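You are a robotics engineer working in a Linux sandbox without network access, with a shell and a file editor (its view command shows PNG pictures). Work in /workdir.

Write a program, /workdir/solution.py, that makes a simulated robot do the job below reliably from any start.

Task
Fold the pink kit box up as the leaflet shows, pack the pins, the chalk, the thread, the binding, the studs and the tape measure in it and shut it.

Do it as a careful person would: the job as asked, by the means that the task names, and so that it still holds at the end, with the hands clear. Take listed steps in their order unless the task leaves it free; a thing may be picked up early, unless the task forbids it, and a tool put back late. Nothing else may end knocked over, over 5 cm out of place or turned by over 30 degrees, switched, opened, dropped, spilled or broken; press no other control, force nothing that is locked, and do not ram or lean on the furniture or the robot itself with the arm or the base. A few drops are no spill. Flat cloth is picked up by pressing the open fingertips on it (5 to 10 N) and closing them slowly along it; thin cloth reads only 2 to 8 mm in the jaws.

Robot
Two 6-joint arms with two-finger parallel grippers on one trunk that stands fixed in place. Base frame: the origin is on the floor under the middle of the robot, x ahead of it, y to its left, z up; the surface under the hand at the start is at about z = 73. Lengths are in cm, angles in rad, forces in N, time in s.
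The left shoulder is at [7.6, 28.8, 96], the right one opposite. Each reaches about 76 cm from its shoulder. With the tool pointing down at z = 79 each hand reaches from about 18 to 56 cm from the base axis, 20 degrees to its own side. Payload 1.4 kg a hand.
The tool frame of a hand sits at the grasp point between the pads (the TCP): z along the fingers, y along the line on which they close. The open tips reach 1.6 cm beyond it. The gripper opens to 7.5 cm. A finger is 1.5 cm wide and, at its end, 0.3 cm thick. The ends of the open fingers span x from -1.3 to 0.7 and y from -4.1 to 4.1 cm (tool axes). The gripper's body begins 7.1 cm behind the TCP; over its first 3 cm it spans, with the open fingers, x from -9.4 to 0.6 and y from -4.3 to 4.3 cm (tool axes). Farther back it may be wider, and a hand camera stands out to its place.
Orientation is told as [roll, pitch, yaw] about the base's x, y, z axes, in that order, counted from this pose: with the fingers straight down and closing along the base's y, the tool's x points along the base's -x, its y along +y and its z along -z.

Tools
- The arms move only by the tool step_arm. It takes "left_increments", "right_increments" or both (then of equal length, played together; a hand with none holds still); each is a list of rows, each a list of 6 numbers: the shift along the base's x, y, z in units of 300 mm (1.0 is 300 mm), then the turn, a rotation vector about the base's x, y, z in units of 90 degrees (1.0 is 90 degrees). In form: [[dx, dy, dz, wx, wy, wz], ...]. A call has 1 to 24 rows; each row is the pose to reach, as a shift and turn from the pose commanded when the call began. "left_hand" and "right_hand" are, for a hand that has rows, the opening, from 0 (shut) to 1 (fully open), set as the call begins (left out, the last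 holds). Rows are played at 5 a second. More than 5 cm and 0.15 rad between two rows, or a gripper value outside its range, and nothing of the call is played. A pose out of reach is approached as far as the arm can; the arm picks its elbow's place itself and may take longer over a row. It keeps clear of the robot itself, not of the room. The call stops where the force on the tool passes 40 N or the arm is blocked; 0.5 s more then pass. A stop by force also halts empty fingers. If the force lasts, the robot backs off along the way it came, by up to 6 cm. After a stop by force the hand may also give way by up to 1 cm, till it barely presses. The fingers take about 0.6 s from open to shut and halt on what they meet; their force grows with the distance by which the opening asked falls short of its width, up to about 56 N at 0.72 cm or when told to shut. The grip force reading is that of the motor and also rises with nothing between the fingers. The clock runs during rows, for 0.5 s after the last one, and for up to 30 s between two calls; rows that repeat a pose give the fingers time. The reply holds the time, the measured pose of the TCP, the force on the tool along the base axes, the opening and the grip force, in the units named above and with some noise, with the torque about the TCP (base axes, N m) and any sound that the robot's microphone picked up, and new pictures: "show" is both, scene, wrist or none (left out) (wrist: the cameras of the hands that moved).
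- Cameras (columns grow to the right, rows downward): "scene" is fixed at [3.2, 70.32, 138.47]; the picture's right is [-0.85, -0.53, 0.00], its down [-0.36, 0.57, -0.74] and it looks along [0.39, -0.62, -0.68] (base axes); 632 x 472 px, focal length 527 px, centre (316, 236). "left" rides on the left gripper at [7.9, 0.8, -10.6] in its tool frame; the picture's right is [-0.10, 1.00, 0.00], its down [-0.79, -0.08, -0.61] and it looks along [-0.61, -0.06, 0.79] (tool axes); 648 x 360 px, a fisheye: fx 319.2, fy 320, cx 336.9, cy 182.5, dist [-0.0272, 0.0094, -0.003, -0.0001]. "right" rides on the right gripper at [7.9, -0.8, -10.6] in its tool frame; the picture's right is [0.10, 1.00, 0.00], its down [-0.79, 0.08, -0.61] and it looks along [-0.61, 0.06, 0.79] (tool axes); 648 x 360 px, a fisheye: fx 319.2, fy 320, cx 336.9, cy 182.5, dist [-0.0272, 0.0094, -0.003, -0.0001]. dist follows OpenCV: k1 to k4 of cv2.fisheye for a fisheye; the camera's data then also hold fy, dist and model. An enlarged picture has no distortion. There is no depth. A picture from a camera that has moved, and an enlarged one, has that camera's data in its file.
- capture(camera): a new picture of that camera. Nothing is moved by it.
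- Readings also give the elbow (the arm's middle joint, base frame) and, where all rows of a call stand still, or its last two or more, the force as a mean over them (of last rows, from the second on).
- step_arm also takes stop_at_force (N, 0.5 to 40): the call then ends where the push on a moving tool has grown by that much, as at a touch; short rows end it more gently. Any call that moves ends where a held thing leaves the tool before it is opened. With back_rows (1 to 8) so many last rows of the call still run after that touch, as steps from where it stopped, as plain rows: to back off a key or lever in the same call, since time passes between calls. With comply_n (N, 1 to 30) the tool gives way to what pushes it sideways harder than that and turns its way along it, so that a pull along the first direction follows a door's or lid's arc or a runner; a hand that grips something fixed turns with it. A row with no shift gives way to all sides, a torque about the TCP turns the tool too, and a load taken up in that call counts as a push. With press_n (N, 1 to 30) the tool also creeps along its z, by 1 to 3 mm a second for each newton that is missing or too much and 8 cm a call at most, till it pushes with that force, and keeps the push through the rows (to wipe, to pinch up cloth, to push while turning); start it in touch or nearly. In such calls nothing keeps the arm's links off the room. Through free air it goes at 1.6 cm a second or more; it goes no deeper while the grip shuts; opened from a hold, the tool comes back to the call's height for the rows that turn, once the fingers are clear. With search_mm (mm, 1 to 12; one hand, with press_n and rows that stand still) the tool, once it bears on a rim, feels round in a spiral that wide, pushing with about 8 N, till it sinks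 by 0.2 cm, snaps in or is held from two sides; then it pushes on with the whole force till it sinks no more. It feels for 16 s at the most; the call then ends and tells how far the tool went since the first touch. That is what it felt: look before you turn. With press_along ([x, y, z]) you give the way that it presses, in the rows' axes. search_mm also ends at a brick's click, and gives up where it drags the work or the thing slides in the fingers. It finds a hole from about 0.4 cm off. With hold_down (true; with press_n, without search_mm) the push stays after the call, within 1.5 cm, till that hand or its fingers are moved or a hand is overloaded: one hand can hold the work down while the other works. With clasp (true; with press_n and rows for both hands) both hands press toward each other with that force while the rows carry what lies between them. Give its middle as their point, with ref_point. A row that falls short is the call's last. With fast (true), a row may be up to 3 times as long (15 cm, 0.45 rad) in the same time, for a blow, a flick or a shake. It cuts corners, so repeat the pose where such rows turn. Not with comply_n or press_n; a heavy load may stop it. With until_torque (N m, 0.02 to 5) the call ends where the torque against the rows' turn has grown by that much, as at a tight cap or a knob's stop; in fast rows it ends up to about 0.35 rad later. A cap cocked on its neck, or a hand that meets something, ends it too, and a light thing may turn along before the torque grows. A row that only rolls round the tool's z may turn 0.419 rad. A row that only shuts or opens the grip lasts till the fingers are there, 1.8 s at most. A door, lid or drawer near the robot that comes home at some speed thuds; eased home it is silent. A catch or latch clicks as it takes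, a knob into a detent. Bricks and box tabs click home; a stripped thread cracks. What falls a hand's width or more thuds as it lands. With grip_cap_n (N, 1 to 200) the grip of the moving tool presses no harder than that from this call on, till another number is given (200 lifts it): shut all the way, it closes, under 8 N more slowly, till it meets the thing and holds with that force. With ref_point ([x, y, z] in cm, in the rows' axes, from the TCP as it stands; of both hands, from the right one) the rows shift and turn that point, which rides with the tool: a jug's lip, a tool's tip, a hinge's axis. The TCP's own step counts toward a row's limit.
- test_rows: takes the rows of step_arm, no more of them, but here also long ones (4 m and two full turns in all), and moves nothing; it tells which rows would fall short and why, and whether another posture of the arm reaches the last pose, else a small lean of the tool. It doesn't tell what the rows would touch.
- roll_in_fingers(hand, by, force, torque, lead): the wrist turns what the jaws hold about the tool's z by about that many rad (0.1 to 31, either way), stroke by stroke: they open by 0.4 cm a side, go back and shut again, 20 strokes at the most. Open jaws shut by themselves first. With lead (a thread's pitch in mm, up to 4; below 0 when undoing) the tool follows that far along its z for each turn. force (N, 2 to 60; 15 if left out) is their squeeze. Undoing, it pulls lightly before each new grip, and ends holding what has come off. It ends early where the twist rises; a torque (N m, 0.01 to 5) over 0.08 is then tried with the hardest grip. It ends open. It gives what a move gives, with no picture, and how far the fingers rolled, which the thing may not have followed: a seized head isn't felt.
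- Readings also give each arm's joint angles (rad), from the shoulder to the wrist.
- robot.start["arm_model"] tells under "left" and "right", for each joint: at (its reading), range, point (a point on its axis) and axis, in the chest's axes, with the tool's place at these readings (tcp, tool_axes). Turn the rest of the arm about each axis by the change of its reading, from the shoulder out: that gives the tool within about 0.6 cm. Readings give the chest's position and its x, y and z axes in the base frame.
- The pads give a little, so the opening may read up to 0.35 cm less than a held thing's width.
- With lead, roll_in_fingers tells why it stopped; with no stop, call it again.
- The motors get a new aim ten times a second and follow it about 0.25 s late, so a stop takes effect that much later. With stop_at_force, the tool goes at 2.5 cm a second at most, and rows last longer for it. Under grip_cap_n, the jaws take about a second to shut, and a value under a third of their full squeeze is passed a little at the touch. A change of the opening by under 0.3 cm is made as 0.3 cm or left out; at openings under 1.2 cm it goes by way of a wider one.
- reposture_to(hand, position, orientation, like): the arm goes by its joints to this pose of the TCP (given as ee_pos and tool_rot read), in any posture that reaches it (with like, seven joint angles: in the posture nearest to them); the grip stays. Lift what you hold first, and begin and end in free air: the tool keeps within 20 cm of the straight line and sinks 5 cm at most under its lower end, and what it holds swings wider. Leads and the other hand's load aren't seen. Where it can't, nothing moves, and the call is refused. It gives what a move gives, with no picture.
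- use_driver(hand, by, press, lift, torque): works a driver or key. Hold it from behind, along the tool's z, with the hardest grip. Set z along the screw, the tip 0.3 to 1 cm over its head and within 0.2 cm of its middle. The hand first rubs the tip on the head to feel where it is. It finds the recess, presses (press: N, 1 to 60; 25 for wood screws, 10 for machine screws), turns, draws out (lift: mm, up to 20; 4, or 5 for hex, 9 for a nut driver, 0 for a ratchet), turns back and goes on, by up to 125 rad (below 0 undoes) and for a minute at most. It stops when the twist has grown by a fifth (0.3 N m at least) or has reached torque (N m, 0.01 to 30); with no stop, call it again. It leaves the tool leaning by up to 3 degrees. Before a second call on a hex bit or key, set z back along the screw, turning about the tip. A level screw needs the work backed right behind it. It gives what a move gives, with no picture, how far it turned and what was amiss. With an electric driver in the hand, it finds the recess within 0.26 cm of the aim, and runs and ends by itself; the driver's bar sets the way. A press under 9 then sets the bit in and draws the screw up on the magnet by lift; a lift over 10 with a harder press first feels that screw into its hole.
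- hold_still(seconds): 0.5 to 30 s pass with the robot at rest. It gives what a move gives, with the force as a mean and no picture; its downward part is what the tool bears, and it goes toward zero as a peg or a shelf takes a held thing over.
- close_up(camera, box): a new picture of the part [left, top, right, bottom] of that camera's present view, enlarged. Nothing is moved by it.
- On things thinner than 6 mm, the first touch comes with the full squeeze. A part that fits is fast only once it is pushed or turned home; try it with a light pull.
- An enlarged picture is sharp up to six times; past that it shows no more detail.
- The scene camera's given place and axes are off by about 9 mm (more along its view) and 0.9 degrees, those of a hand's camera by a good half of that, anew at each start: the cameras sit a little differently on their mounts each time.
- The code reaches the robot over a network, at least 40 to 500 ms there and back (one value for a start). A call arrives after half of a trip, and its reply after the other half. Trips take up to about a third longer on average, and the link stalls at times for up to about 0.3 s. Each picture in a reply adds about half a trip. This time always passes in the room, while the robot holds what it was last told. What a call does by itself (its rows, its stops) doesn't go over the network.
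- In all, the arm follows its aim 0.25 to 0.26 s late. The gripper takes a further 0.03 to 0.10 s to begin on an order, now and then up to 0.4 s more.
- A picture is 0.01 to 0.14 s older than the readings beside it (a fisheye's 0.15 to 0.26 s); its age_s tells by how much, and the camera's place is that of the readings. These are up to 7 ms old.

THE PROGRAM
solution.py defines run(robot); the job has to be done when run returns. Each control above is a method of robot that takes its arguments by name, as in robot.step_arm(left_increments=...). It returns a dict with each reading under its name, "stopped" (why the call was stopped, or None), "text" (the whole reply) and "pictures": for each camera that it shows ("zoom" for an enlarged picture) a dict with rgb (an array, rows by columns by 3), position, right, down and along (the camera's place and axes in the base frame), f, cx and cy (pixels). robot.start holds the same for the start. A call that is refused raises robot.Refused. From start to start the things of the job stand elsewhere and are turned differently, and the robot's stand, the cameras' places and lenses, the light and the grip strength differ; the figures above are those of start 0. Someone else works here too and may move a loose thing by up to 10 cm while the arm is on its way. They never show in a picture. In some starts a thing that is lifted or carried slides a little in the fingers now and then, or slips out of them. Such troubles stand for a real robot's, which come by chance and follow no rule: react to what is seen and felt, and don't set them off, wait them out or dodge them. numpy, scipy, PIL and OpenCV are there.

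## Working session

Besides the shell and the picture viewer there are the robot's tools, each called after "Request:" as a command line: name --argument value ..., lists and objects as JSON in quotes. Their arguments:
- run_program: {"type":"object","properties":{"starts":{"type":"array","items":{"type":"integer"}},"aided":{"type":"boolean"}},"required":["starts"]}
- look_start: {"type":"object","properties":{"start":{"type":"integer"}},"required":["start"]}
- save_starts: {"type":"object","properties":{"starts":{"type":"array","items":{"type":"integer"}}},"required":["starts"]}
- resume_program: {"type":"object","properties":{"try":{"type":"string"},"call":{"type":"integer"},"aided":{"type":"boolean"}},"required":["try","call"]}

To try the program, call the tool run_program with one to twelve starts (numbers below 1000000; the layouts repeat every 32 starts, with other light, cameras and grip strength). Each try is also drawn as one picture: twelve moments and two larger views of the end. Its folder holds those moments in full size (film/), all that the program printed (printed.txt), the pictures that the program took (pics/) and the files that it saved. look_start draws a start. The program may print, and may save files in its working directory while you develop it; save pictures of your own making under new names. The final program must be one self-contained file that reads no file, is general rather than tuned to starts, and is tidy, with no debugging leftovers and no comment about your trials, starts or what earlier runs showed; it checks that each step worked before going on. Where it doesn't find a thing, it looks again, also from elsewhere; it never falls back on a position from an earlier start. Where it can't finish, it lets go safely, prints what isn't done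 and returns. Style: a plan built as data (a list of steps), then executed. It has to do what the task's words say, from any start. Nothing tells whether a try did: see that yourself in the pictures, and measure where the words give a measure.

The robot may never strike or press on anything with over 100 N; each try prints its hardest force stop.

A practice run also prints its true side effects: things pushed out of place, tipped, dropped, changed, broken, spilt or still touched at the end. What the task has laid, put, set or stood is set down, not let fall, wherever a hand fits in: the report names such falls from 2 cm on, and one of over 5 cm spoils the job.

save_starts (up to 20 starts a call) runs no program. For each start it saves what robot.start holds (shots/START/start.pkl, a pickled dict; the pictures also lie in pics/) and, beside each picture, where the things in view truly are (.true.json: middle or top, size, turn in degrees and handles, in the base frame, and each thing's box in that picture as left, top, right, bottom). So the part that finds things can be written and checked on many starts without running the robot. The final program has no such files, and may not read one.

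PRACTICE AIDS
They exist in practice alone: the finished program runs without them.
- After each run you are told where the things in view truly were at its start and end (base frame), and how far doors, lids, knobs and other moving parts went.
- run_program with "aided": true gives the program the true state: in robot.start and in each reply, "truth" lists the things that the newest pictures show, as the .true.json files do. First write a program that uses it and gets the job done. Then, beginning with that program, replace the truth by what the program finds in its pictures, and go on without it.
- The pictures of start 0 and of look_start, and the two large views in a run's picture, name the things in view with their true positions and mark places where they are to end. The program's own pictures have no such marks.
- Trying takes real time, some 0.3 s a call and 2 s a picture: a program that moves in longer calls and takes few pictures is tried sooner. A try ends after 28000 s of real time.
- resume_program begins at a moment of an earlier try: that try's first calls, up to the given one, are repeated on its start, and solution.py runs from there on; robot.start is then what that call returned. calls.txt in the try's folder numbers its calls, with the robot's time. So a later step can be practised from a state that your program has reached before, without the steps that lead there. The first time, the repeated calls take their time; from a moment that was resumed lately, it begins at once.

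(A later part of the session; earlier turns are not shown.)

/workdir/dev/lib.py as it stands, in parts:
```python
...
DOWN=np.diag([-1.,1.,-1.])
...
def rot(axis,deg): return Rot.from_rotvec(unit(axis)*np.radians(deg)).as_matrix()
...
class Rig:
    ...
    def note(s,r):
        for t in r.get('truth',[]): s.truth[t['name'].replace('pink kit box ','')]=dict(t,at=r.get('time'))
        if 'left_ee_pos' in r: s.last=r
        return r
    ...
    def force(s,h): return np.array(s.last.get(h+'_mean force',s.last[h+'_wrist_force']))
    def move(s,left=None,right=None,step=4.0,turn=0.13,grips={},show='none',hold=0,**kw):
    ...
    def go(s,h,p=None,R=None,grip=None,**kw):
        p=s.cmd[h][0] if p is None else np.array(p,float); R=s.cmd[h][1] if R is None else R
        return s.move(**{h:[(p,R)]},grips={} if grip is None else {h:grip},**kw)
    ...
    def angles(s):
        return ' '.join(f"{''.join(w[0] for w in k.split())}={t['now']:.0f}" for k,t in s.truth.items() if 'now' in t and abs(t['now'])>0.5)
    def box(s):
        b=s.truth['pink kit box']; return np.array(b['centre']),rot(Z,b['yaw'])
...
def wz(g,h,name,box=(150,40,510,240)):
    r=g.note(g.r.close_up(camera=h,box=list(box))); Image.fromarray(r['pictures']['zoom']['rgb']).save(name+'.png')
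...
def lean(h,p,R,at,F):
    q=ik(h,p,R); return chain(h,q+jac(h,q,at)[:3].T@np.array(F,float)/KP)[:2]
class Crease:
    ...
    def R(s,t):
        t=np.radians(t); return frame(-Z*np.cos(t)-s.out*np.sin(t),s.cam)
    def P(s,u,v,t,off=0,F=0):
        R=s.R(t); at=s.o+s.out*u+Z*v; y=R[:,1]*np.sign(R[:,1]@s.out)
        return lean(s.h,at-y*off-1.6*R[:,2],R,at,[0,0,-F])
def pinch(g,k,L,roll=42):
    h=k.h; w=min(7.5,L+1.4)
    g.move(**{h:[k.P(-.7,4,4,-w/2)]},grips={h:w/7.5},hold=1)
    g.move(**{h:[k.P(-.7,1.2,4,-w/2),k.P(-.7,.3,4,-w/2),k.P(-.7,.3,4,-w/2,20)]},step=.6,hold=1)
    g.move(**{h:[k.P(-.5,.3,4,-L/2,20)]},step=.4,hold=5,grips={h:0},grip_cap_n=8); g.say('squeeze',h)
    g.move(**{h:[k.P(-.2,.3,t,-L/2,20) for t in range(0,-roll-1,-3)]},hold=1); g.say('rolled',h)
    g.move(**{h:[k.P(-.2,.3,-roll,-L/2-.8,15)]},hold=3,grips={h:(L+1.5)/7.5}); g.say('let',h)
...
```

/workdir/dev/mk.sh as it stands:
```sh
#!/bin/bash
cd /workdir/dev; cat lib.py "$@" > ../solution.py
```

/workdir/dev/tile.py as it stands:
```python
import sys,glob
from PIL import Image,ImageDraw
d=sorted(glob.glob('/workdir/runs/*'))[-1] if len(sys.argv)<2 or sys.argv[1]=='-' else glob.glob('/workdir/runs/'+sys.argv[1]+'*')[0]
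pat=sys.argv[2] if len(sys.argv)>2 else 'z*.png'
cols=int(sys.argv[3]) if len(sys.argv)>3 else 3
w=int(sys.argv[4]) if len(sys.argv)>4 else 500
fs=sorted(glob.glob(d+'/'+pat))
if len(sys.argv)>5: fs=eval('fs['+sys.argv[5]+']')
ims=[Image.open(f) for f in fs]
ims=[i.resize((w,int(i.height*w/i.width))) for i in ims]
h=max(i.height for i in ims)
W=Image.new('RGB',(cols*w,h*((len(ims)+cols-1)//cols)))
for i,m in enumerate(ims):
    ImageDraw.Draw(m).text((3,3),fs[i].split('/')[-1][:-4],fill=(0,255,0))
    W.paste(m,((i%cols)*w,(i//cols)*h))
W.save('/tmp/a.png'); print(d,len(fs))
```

Request:
run_program --starts '[28]' --aided true

```text
start 28: the program ran to its end; ended at 88 s after 34 calls; force stops 1, the hardest at 40 N; side effects: none; picture: runs/013_start28/film.png
truly, at the start (base frame, cm): pink kit box middle [32.7, 8.0, 73.1], turned -87.0 degrees; pins middle [40.3, -15.1, 74.8], turned -32.0 degrees; pink kit box inside top [32.9, 8.1, 73.3], turned -87.0 degrees; chalk middle [42.8, -28.0, 74.7], turned -42.0 degrees; thread middle [29.7, -29.7, 74.8], turned -28.0 degrees; binding middle [37.5, -35.3, 74.8], turned -39.0 degrees; studs middle [48.1, -20.7, 74.8], turned -36.0 degrees; tape measure middle [35.2, -22.5, 74.8], turned -36.0 degrees; pink kit box front wall middle [22.2, 7.4, 73.1], turned to -0.0 degrees (shut 90.0, open 0.0); pink kit box right front ear middle [22.8, -5.6, 73.1], turned to -0.0 degrees (shut 90.0, open 0.0); small work board middle [38.9, -25.2, 73.4], turned -36.0 degrees; pink kit box right side middle [33.5, -5.0, 73.1], turned to 0.0 degrees (shut 90.0, open 0.0); pink kit box wall top middle [19.4, 7.3, 73.1], turned to -0.0 degrees (shut 90.0, open 0.0); pink kit box inner wall middle [16.7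, 7.1, 73.1], turned to -0.0 degrees (shut 90.0, open 0.0); pink kit box back wall middle [43.3, 8.7, 73.1], turned to -0.0 degrees (shut 90.0, open 0.0); pink kit box right back ear middle [44.0, -4.4, 73.1], turned to 0.0 degrees (shut 90.0, open 0.0)
truly, at the end (base frame, cm): pink kit box middle [34.5, 11.7, 73.1], turned -86.0 degrees; pins middle [40.3, -15.1, 74.8], turned -32.0 degrees; pink kit box inside top [34.7, 11.8, 73.3], turned -86.0 degrees; chalk middle [42.8, -28.0, 74.7], turned -42.0 degrees; thread middle [29.7, -29.7, 74.8], turned -28.0 degrees; binding middle [37.5, -35.3, 74.8], turned -39.0 degrees; studs middle [48.1, -20.7, 74.8], turned -36.0 degrees; tape measure middle [35.2, -22.5, 74.8], turned -36.0 degrees; pink kit box right side middle [35.5, -0.8, 74.6], turned to 35.8 degrees (shut 90.0, open 0.0); pink kit box right front ear middle [24.8, -1.7, 74.6], turned to -0.0 degrees (shut 90.0, open 0.0); pink kit box right back ear middle [46.0, 0.0, 74.6], turned to 0.2 degrees (shut 90.0, open 0.0); pink kit box front wall middle [24.0, 10.9, 73.2], turned to 0.3 degrees (shut 90.0, open 0.0); pink kit box wall top middle [21.3, 10.7, 73.2], turned to -0.0 degrees (shut 90.0, open 0.0); pink kit box back wall middle [45.1, 12.6, 73.2], turned to 0.0 degrees (shut 90.0, open 0.0); pink kit box inner wall middle [18.6, 10.5, 73.2], turned to -0.0 degrees (shut 90.0, open 0.0); pink kit box left side middle [33.5, 24.7, 73.7], turned to 13.4 degrees (shut 90.0, open 0.0)
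truly, parts that move: pink kit box front wall turns from 90 (shut) to 0 (open) degrees: -0 at the start, -0 to 0.4 on the way, 0.3 at the end; pink kit box right front ear turns from 90 (shut) to 0 (open) degrees: -0 at the start, -0 to -0 on the way, -0 at the end; pink kit box right side turns from 90 (shut) to 0 (open) degrees: 0 at the start, 0 to 73.4 on the way, 35.8 at the end; pink kit box wall top turns from 90 (shut) to 0 (open) degrees: -0 at the start, -0 to -0 on the way, -0 at the end; pink kit box inner wall turns from 90 (shut) to 0 (open) degrees: -0 at the start, -0 to -0 on the way, -0 at the end; pink kit box back wall turns from 90 (shut) to 0 (open) degrees: -0 at the start, -0 to 0.1 on the way, 0 at the end; pink kit box right back ear turns from 90 (shut) to 0 (open) degrees: 0 at the start, 0 to 0.2 on the way, 0.2 at the end; pink kit box left front ear turns from 90 (shut) to 0 (open) degrees: -0 at the start, -0 to -0 on the way, 0 at the end
2.7, 7.9, 73.1] -86.0 0 ls=13
28.0 over l p [32.31 16.91 75.65] cmd-p [ 0.05  0.   -0.22] F [-1.9  1.8 -0.6] w 0.0 | [32.7, 7.9, 73.1] -86.0 0 ls=13
29.9 back l p [31.96 18.74 75.84] cmd-p [ 0.13 -0.02  0.15] F [-1.  -0.2 -1.3] w 0.0 | [32.7, 7.9, 73.1] -86.0 0 ls=13
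31.1 open l p [31.99 18.63 76.1 ] cmd-p [0.15 0.01 0.15] F [-1.19 -0.65 -1.1 ] w 4.47 | [32.7, 7.9, 73.1] -86.0 0 ls=13
32.1 clear l p [31.84 18.84 82.02] cmd-p [ 0.3  -0.2   0.55] F [ 2.3 -0.2 -2.4] w 4.47 | [32.7, 7.9, 73.1] -86.0 0 ls=13
32.1 z l p [31.84 18.84 82.02] cmd-p [ 0.3  -0.2   0.55] F [ 2.3 -0.2 -2.4] w 4.47 | [32.7, 7.9, 73.1] -86.0 0 ls=13
32.1 z l p [31.84 18.84 82.02] cmd-p [ 0.3  -0.2   0.55] F [ 2.3 -0.2 -2.4] w 4.47 | [32.7, 7.9, 73.1] -86.0 0 ls=13
64.3 squeeze r p [33.65 -5.04 74.61] cmd-p [-1.65 -3.21 -3.98] F [-0.26 -1.36 18.99] w 5.16 | [32.7, 7.8, 73.1] -86.0 0 ls=13
STOP stopped in row 16 (right hand): the force on the tool passed its limit at 40 N (the readings are from after the stop); the commanded pose is now the measured one
68.0 rolled r p [33.45 -3.4  76.26] cmd-p [0. 0. 0.] F [ 3.2  3.6 -0.6] w 3.95 | [32.8, 8.0, 73.1] -86.0 0 rs=16 ls=13
LIMIT right [33.84 -2.52 73.46] [0.88 1.4  0.69 1.53 2.   0.94]
69.6 let r p [35.72 -0.9  76.29] cmd-p [-1.49 -0.75 -5.63] F [ -8.76 -12.51  21.08] w 6.17 | [35.0, 11.5, 73.1] -85.0 0 rs=15 ls=13
69.6 z r p [35.72 -0.9  76.29] cmd-p [-1.49 -0.75 -5.63] F [ -8.76 -12.51  21.08] w 6.17 | [35.0, 11.5, 73.1] -85.0 0 rs=15 ls=13
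76.6 straddle r p [33.51 -4.68 75.94] cmd-p [ 0.09 -0.32  0.13] F [-2.  -2.1  2.9] w 4.45 | [34.1, 10.6, 73.1] -85.0 0 rs=14 ls=13
78.7 grip r p [33.65 -4.17 75.31] cmd-p [-0.07 -0.46  0.28] F [ 0.27 -0.77  1.24] w 0.97 | [34.2, 11.1, 73.1] -86.0 0 rs=16 ls=13
LIMIT right [33.42 -0.62 74.9 ] [0.9  1.44 0.52 1.63 1.96 0.93]
82.7 over r p [33.64  0.29 78.35] cmd-p [-0.22 -0.91 -3.45] F [ -9.3 -12.   14.5] w 0.89 | [34.5, 11.7, 73.1] -86.0 0 rs=73 ls=13
LIMIT right [33.42 -0.62 74.9 ] [0.9  1.44 0.52 1.63 1.96 0.93]
85.3 back r p [33.9  -2.14 77.26] cmd-p [-0.54 -0.77 -1.46] F [4.8 2.1 7. ] w 0.89 | [34.5, 11.7, 73.1] -86.0 0 rs=41 ls=13
86.6 open r p [33.66 -2.24 76.68] cmd-p [-0.22 -0.48 -0.43] F [-1.3  -1.2   1.11] w 4.49 | [34.5, 11.7, 73.1] -86.0 0 rs=36 ls=13
87.6 clear r p [33.21 -2.77 81.95] cmd-p [0.23 0.05 0.62] F [ 3.9  3.2 -2.6] w 4.49 | [34.5, 11.7, 73.1] -86.0 0 rs=36 ls=13
87.6 z r p [33.21 -2.77 81.95] cmd-p [0.23 0.05 0.62] F [ 3.9  3.2 -2.6] w 4.49 | [34.5, 11.7, 73.1] -86.0 0 rs=36 ls=13
```

```bash
cd /workdir/dev; head -12 $(ls -d ../runs/* | tail -1)/printed.txt; python3 tile.py - 'z*.png' 4 380
```

```text
9.5 squeeze l p [32.12 21.42 74.52] cmd-p [-1.14  1.19 -2.15] F [-0.91  0.29 18.68] w 4.63 | [32.6, 8.4, 73.1] -87.0 0 
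13.4 rolled l p [32.33 19.05 75.84] cmd-p [ 1.62 -3.26 -5.44] F [-2.1  4.8 19.2] w 4.45 | [32.6, 8.4, 73.1] -87.0 0 ls=44
14.8 let l p [32.34 19.77 76.52] cmd-p [ 1.03 -2.35 -4.13] F [ 2.87 -2.31 13.29] w 6.25 | [32.6, 8.4, 73.1] -87.0 0 ls=17
14.8 z l p [32.34 19.77 76.52] cmd-p [ 1.03 -2.35 -4.13] F [ 2.87 -2.31 13.29] w 6.25 | [32.6, 8.4, 73.1] -87.0 0 ls=17
21.7 straddle l p [32.24 21.02 76.35] cmd-p [-0.22 -0.11 -0.28] F [-0.2  0.   2. ] w 4.45 | [32.7, 8.0, 73.1] -87.0 0 ls=11
24.0 grip l p [32.06 20.6  75.64] cmd-p [-0.02 -0.06 -0.05] F [-0.87  0.55  1.21] w 0.0 | [32.7, 7.9, 73.1] -86.0 0 ls=13
28.0 over l p [32.31 16.91 75.65] cmd-p [ 0.05  0.   -0.22] F [-1.9  1.8 -0.6] w 0.0 | [32.7, 7.9, 73.1] -86.0 0 ls=13
29.9 back l p [31.96 18.74 75.84] cmd-p [ 0.13 -0.02  0.15] F [-1.  -0.2 -1.3] w 0.0 | [32.7, 7.9, 73.1] -86.0 0 ls=13
31.1 open l p [31.99 18.63 76.1 ] cmd-p [0.15 0.01 0.15] F [-1.19 -0.65 -1.1 ] w 4.47 | [32.7, 7.9, 73.1] -86.0 0 ls=13
32.1 clear l p [31.84 18.84 82.02] cmd-p [ 0.3  -0.2   0.55] F [ 2.3 -0.2 -2.4] w 4.47 | [32.7, 7.9, 73.1] -86.0 0 ls=13
32.1 z l p [31.84 18.84 82.02] cmd-p [ 0.3  -0.2   0.55] F [ 2.3 -0.2 -2.4] w 4.47 | [32.7, 7.9, 73.1] -86.0 0 ls=13
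32.1 z l p [31.84 18.84 82.02] cmd-p [ 0.3  -0.2   0.55] F [ 2.3 -0.2 -2.4] w 4.47 | [32.7, 7.9, 73.1] -86.0 0 ls=13
/workdir/runs/013_start28 4
```

View /tmp/a.png

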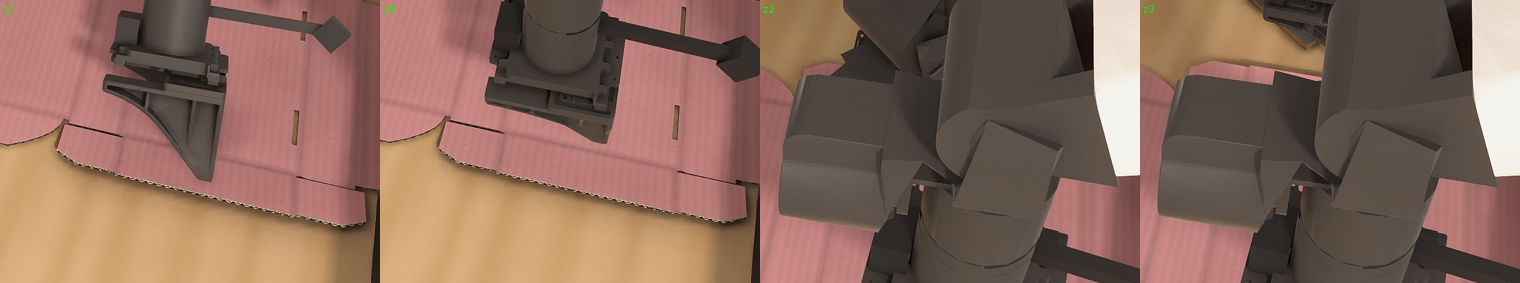

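```bash
cd /workdir/dev; cat >> lib.py <<'E'
def hold(g,h,at,R,F=18):
    p=at-1.6*R[:,2]
    g.move(**{h:[(p+[0,0,6],R)]},grips={h:0}); g.move(**{h:[(p+[0,0,1.2],R)]})
    g.move(**{h:[(p,R),lean(h,p,R,at,[0,0,-F])]},step=.5,hold=1)
def arc(k,r,a0,a1,t0,t1,off=.45):
    n=max(2,int(abs(a1-a0)/9)+1)
    return [k.P(r*np.cos(a)+off*np.sin(a),max(.15,.15+r*np.sin(a)-off*np.cos(a)),t) for a,t in zip(np.radians(np.linspace(a0,a1,n)),np.linspace(t0,t1,n))]
def upd(g): g.note(g.r.capture(camera='left'))
E
cat > e7.py <<'E'
def run(robot):
    g=Rig(robot); c,B=g.box(); c[2]=73.0
    g.go('right',[25,-35,100.],DOWN)
    k=Crease('left',c+B@[-10.65,0,0],B@[-1,0,0],B@[0,-1,0])
    pinch(g,k,4.82)
    g.move(left=[k.P(2,7,-20),k.P(7,4,30)])
    c,B=g.box(); c[2]=73.0; k.o=c+B@[-10.65,0,0]
    hold(g,'right',c+B@[8,0,.3],rot(Z,55)@rot([0,1,0],-25)@DOWN)
    g.move(left=[k.P(7,1,35),k.P(6,.2,35),k.P(3.5,.2,35)],grips={'left':0},step=1)
    a=15
    for to,wait in((60,0),(90,0),(90,0),(90,20),(120,0),(120,10),(150,0),(170,0),(170,10)):
        tt=lambda x:np.interp(x,[0,90,150],[35,20,5])
        g.move(left=arc(k,3.6,a,to,tt(a),tt(to)),hold=2)
        if wait: robot.hold_still(seconds=wait)
        upd(g); s=g.angles(),g.force('left')
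        a=max(15,to*.5-15)
        g.move(left=arc(k,3.6,to,a,tt(to),tt(a)),hold=2); upd(g); print(to,wait,s,'->',g.angles())
    robot.hold_still(seconds=30); upd(g); print(g.angles())
E
./mk.sh e7.py
```

```text
(no output)
```

Request:
run_program --starts '[28]' --aided true

```text
start 28: the program ran to its end; ended at 154 s after 52 calls; force stops 2, the hardest at 40 N; side effects: kit box is still touched; picture: runs/014_start28/film.png
truly, at the start (base frame, cm): pink kit box middle [32.7, 8.0, 73.1], turned -87.0 degrees; pins middle [40.3, -15.1, 74.8], turned -32.0 degrees; pink kit box inside top [32.9, 8.1, 73.3], turned -87.0 degrees; chalk middle [42.8, -28.0, 74.7], turned -42.0 degrees; thread middle [29.7, -29.7, 74.8], turned -28.0 degrees; binding middle [37.5, -35.3, 74.8], turned -39.0 degrees; studs middle [48.1, -20.7, 74.8], turned -36.0 degrees; tape measure middle [35.2, -22.5, 74.8], turned -36.0 degrees; pink kit box front wall middle [22.2, 7.4, 73.1], turned to -0.0 degrees (shut 90.0, open 0.0); pink kit box right front ear middle [22.8, -5.6, 73.1], turned to -0.0 degrees (shut 90.0, open 0.0); small work board middle [38.9, -25.2, 73.4], turned -36.0 degrees; pink kit box right side middle [33.5, -5.0, 73.1], turned to 0.0 degrees (shut 90.0, open 0.0); pink kit box wall top middle [19.4, 7.3, 73.1], turned to -0.0 degrees (shut 90.0, open 0.0); pink kit box inner wall middle [16.7, 7.1, 73.1], turned to -0.0 degrees (shut 90.0, open 0.0); pink kit box back wall middle [43.3, 8.7, 73.1], turned to -0.0 degrees (shut 90.0, open 0.0); pink kit box right back ear middle [44.0, -4.4, 73.1], turned to 0.0 degrees (shut 90.0, open 0.0)
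truly, at the end (base frame, cm): pink kit box middle [32.7, 8.1, 73.1], turned -86.0 degrees; pins middle [40.3, -15.1, 74.8], turned -32.0 degrees; pink kit box inside top [32.9, 8.1, 73.3], turned -86.0 degrees; chalk middle [42.8, -28.0, 74.7], turned -42.0 degrees; thread middle [29.7, -29.7, 74.8], turned -28.0 degrees; binding middle [37.5, -35.3, 74.8], turned -39.0 degrees; studs middle [48.1, -20.7, 74.8], turned -36.0 degrees; tape measure middle [35.2, -22.5, 74.8], turned -36.0 degrees; pink kit box right side middle [33.5, -5.0, 73.2], turned to 0.0 degrees (shut 90.0, open 0.0); pink kit box left side middle [31.9, 21.1, 73.6], turned to 11.5 degrees (shut 90.0, open 0.0); pink kit box left back ear middle [42.4, 21.7, 73.6], turned to 0.0 degrees (shut 90.0, open 0.0); pink kit box right front ear middle [22.8, -5.6, 73.2], turned to 0.0 degrees (shut 90.0, open 0.0); pink kit box right back ear middle [44.0, -4.3, 73.2], turned to 0.0 degrees (shut 90.0, open 0.0); pink kit box left front ear middle [21.1, 20.4, 73.6], turned to 0.0 degrees (shut 90.0, open 0.0); pink kit box front wall middle [22.1, 7.4, 73.2], turned to 0.0 degrees (shut 90.0, open 0.0); pink kit box back wall middle [43.3, 8.7, 73.1], turned to 0.0 degrees (shut 90.0, open 0.0)
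truly, parts that move: pink kit box front wall turns from 90 (shut) to 0 (open) degrees: -0 at the start, -0 to -0 on the way, 0 at the end; pink kit box right front ear turns from 90 (shut) to 0 (open) degrees: -0 at the start, -0 to -0 on the way, 0 at the end; pink kit box right side turns from 90 (shut) to 0 (open) degrees: 0 at the start, 0 to 0.1 on the way, 0 at the end; pink kit box wall top turns from 90 (shut) to 0 (open) degrees: -0 at the start, -0 to -0 on the way, -0 at the end; pink kit box inner wall turns from 90 (shut) to 0 (open) degrees: -0 at the start, -0 to -0 on the way, -0 at the end; pink kit box back wall turns from 90 (shut) to 0 (open) degrees: -0 at the start, -0 to 0.1 on the way, 0 at the end; pink kit box right back ear turns from 90 (shut) to 0 (open) degrees: 0 at the start, 0 to 0.1 on the way, 0 at the end; pink kit box left front ear turns from 90 (shut) to 0 (open) degrees: -0 at the start, -0 to -0 on the way, 0 at the end
9.3 squeeze l p [32.14 21.45 74.52] cmd-p [-1.16  1.16 -2.15] F [-0.48  0.21 18.53] w 4.7 | [32.6, 8.4, 73.1] -87.0 0 
13.1 rolled l p [32.33 19.07 75.85] cmd-p [ 1.62 -3.28 -5.45] F [-3.1  5.7 19.9] w 4.35 | [32.6, 8.4, 73.1] -87.0 0 ls=43
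14.5 let l p [32.31 19.78 76.48] cmd-p [ 1.06 -2.36 -4.09] F [ 2.88 -2.29 13.52] w 6.25 | [32.6, 8.4, 73.1] -87.0 0 ls=16
STOP stopped in row 9 (left hand): the force on the tool passed its limit at 40 N (the readings are from after the stop); the commanded pose is now the measured one
STOP stopped in row 3 (left hand): the force on the tool passed its limit at 40 N (the readings are from after the stop); the commanded pose is now the measured one
60 0 ('ls=16', array([-0.5,  0.1, -0.5])) -> ls=2
90 0 ('ls=11', array([ 1.1 ,  0.61, -1.65])) -> ls=11
90 0 ('ls=11', array([ 0.16,  0.68, -2.05])) -> ls=11
90 20 ('ls=11', array([-1.12,  0.45, -0.95])) -> ls=11
120 0 ('ls=11', array([-1.85,  1.07,  0.65])) -> ls=11
120 10 ('ls=11', array([-0.65,  0.24,  0.04])) -> ls=11
150 0 ('ls=11', array([-2.8 ,  1.64,  0.61])) -> ls=11
170 0 ('ls=11', array([-1.9 ,  1.39,  1.19])) -> ls=11
170 10 ('ls=11', array([-2.37,  1.38,  1.25])) -> ls=11
ls=12
```

```bash
cd /workdir/dev; cat >> lib.py <<'E'
def ramp(k,L,a0,a1,w=7.5,T=([0,45,90,150],[45,40,15,0]),D=([15,40,90],[1.,1.5,1.5])):
    out=[]
    for a in np.linspace(a0,a1,max(2,int(abs(a1-a0)/7)+1)):
        t=np.interp(a,*T); d=np.interp(a,*D); ar=np.radians(a); tr=np.radians(t)
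        if a<90-t: u,v=L*np.cos(ar)-d*np.sin(tr),L*np.sin(ar)-d*np.cos(tr)
        else: u,v=(L-d)*np.cos(ar)+.15*np.sin(ar),.15+(L-d)*np.sin(ar)-.15*np.cos(ar)
        out.append(k.P(u,max(v,.35),t,w/2))
    return out
E
cat > e7.py <<'E'
def run(robot):
    g=Rig(robot); c,B=g.box(); c[2]=73.0
    g.go('right',[25,-35,100.],DOWN)
    k=Crease('left',c+B@[-10.65,0,0],B@[-1,0,0],B@[0,-1,0])
    pinch(g,k,4.82)
    g.move(left=[k.P(2,7,-20),k.P(7,4,45,3.75)],grips={'left':1})
    c,B=g.box(); c[2]=73.0; k.o=c+B@[-10.65,0,0]
    hold(g,'right',c+B@[9,0,.3],rot(Z,55)@rot([0,1,0],-25)@DOWN)
    g.move(left=[k.P(6,.5,45,3.75),k.P(4.5,.5,45,3.75)],step=.7); wz(g,'left','z0')
    a=15
    for to,wait in((60,0),(90,0),(90,0),(90,20),(120,0),(120,10),(150,0),(170,0),(170,10)):
        g.move(left=ramp(k,4.82,a,to),hold=2)
        if wait: robot.hold_still(seconds=wait)
        upd(g); s=g.angles(),g.force('left')
        a=max(15,to*.5-15)
        g.move(left=ramp(k,4.82,to,a),hold=2); upd(g); print(to,wait,s,'->',g.angles())
    robot.hold_still(seconds=30); upd(g); print(g.angles())
E
./mk.sh e7.py
```

```text
(no output)
```

Request:
run_program --starts '[28]' --aided true

```text
start 28: the program ran to its end; ended at 164 s after 53 calls; force stops 0; side effects: kit box is still touched; kit box left side is still touched; picture: runs/015_start28/film.png
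truly, at the start (base frame, cm): pink kit box middle [32.7, 8.0, 73.1], turned -87.0 degrees; pins middle [40.3, -15.1, 74.8], turned -32.0 degrees; pink kit box inside top [32.9, 8.1, 73.3], turned -87.0 degrees; chalk middle [42.8, -28.0, 74.7], turned -42.0 degrees; thread middle [29.7, -29.7, 74.8], turned -28.0 degrees; binding middle [37.5, -35.3, 74.8], turned -39.0 degrees; studs middle [48.1, -20.7, 74.8], turned -36.0 degrees; tape measure middle [35.2, -22.5, 74.8], turned -36.0 degrees; pink kit box front wall middle [22.2, 7.4, 73.1], turned to -0.0 degrees (shut 90.0, open 0.0); pink kit box right front ear middle [22.8, -5.6, 73.1], turned to -0.0 degrees (shut 90.0, open 0.0); small work board middle [38.9, -25.2, 73.4], turned -36.0 degrees; pink kit box right side middle [33.5, -5.0, 73.1], turned to 0.0 degrees (shut 90.0, open 0.0); pink kit box wall top middle [19.4, 7.3, 73.1], turned to -0.0 degrees (shut 90.0, open 0.0); pink kit box inner wall middle [16.7, 7.1, 73.1], turned to -0.0 degrees (shut 90.0, open 0.0); pink kit box back wall middle [43.3, 8.7, 73.1], turned to -0.0 degrees (shut 90.0, open 0.0); pink kit box right back ear middle [44.0, -4.4, 73.1], turned to 0.0 degrees (shut 90.0, open 0.0)
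truly, at the end (base frame, cm): pink kit box middle [32.7, 7.6, 73.1], turned -86.0 degrees; pins middle [40.3, -15.1, 74.8], turned -32.0 degrees; pink kit box inside top [32.9, 7.6, 73.3], turned -86.0 degrees; chalk middle [42.8, -28.0, 74.7], turned -42.0 degrees; thread middle [29.7, -29.7, 74.8], turned -28.0 degrees; binding middle [37.5, -35.3, 74.8], turned -39.0 degrees; studs middle [48.1, -20.7, 74.8], turned -36.0 degrees; tape measure middle [35.2, -22.5, 74.8], turned -36.0 degrees; pink kit box right side middle [33.7, -5.4, 73.2], turned to 1.4 degrees (shut 90.0, open 0.0); pink kit box left side middle [31.8, 19.4, 75.3], turned to 62.4 degrees (shut 90.0, open 0.0); pink kit box right front ear middle [23.0, -6.2, 73.2], turned to 0.0 degrees (shut 90.0, open 0.0); pink kit box right back ear middle [44.2, -4.6, 73.2], turned to 0.1 degrees (shut 90.0, open 0.0); pink kit box left back ear middle [42.3, 20.2, 75.3], turned to 0.0 degrees (shut 90.0, open 0.0); pink kit box left front ear middle [21.1, 18.5, 75.3], turned to -0.0 degrees (shut 90.0, open 0.0); pink kit box front wall middle [22.2, 6.8, 73.2], turned to 0.3 degrees (shut 90.0, open 0.0); pink kit box back wall middle [43.2, 8.4, 73.1], turned to 0.1 degrees (shut 90.0, open 0.0)
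truly, parts that move: pink kit box front wall turns from 90 (shut) to 0 (open) degrees: -0 at the start, -0 to 0.4 on the way, 0.3 at the end; pink kit box right front ear turns from 90 (shut) to 0 (open) degrees: -0 at the start, -0 to -0 on the way, 0 at the end; pink kit box right side turns from 90 (shut) to 0 (open) degrees: 0 at the start, 0 to 1.7 on the way, 1.4 at the end; pink kit box wall top turns from 90 (shut) to 0 (open) degrees: -0 at the start, -0 to -0 on the way, -0 at the end; pink kit box inner wall turns from 90 (shut) to 0 (open) degrees: -0 at the start, -0 to -0 on the way, -0 at the end; pink kit box back wall turns from 90 (shut) to 0 (open) degrees: -0 at the start, -0 to 0.5 on the way, 0.1 at the end; pink kit box right back ear turns from 90 (shut) to 0 (open) degrees: 0 at the start, 0 to 0.1 on the way, 0.1 at the end; pink kit box left front ear turns from 90 (shut) to 0 (open) degrees: -0 at the start, -0 to -0 on the way, -0 at the end
9.3 squeeze l p [32.14 21.47 74.52] cmd-p [-1.16  1.14 -2.15] F [-0.22  0.21 18.48] w 4.66 | [32.7, 8.4, 73.1] -87.0 0 
13.6 rolled l p [32.33 19.07 75.86] cmd-p [ 1.62 -3.28 -5.46] F [-1.8  4.7 19.4] w 4.34 | [32.7, 8.4, 73.1] -87.0 0 ls=44
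15.0 let l p [32.31 19.77 76.49] cmd-p [ 1.06 -2.35 -4.1 ] F [ 3.03 -2.43 13.  ] w 6.25 | [32.7, 8.3, 73.1] -87.0 0 ls=17
60 0 ('rs=1 ls=34', array([-0.09,  4.1 , -2.57])) -> rs=1 ls=20
90 0 ('rs=2 ls=46', array([-0.24,  6.63,  0.45])) -> rs=2 ls=28
90 0 ('rs=2 ls=50', array([-1.88,  6.37,  0.5 ])) -> rs=2 ls=30
90 20 ('rs=1 ls=55', array([-0.59,  5.5 ,  0.32])) -> rs=1 ls=32
120 0 ('rs=1 ls=76', array([-2.15,  6.15,  2.83])) -> rs=1 ls=46
120 10 ('rs=1 ls=80', array([-2.55,  5.03,  2.27])) -> rs=1 ls=48
150 0 ('rs=1 ls=94', array([-2.54,  5.89,  2.94])) -> rs=2 ls=58
170 0 ('rs=1 ls=95', array([-0.96,  5.29,  4.19])) -> rs=2 ls=63
170 10 ('rs=1 ls=95', array([-1.91,  6.57,  4.54])) -> rs=2 ls=63
rs=1 ls=62
```

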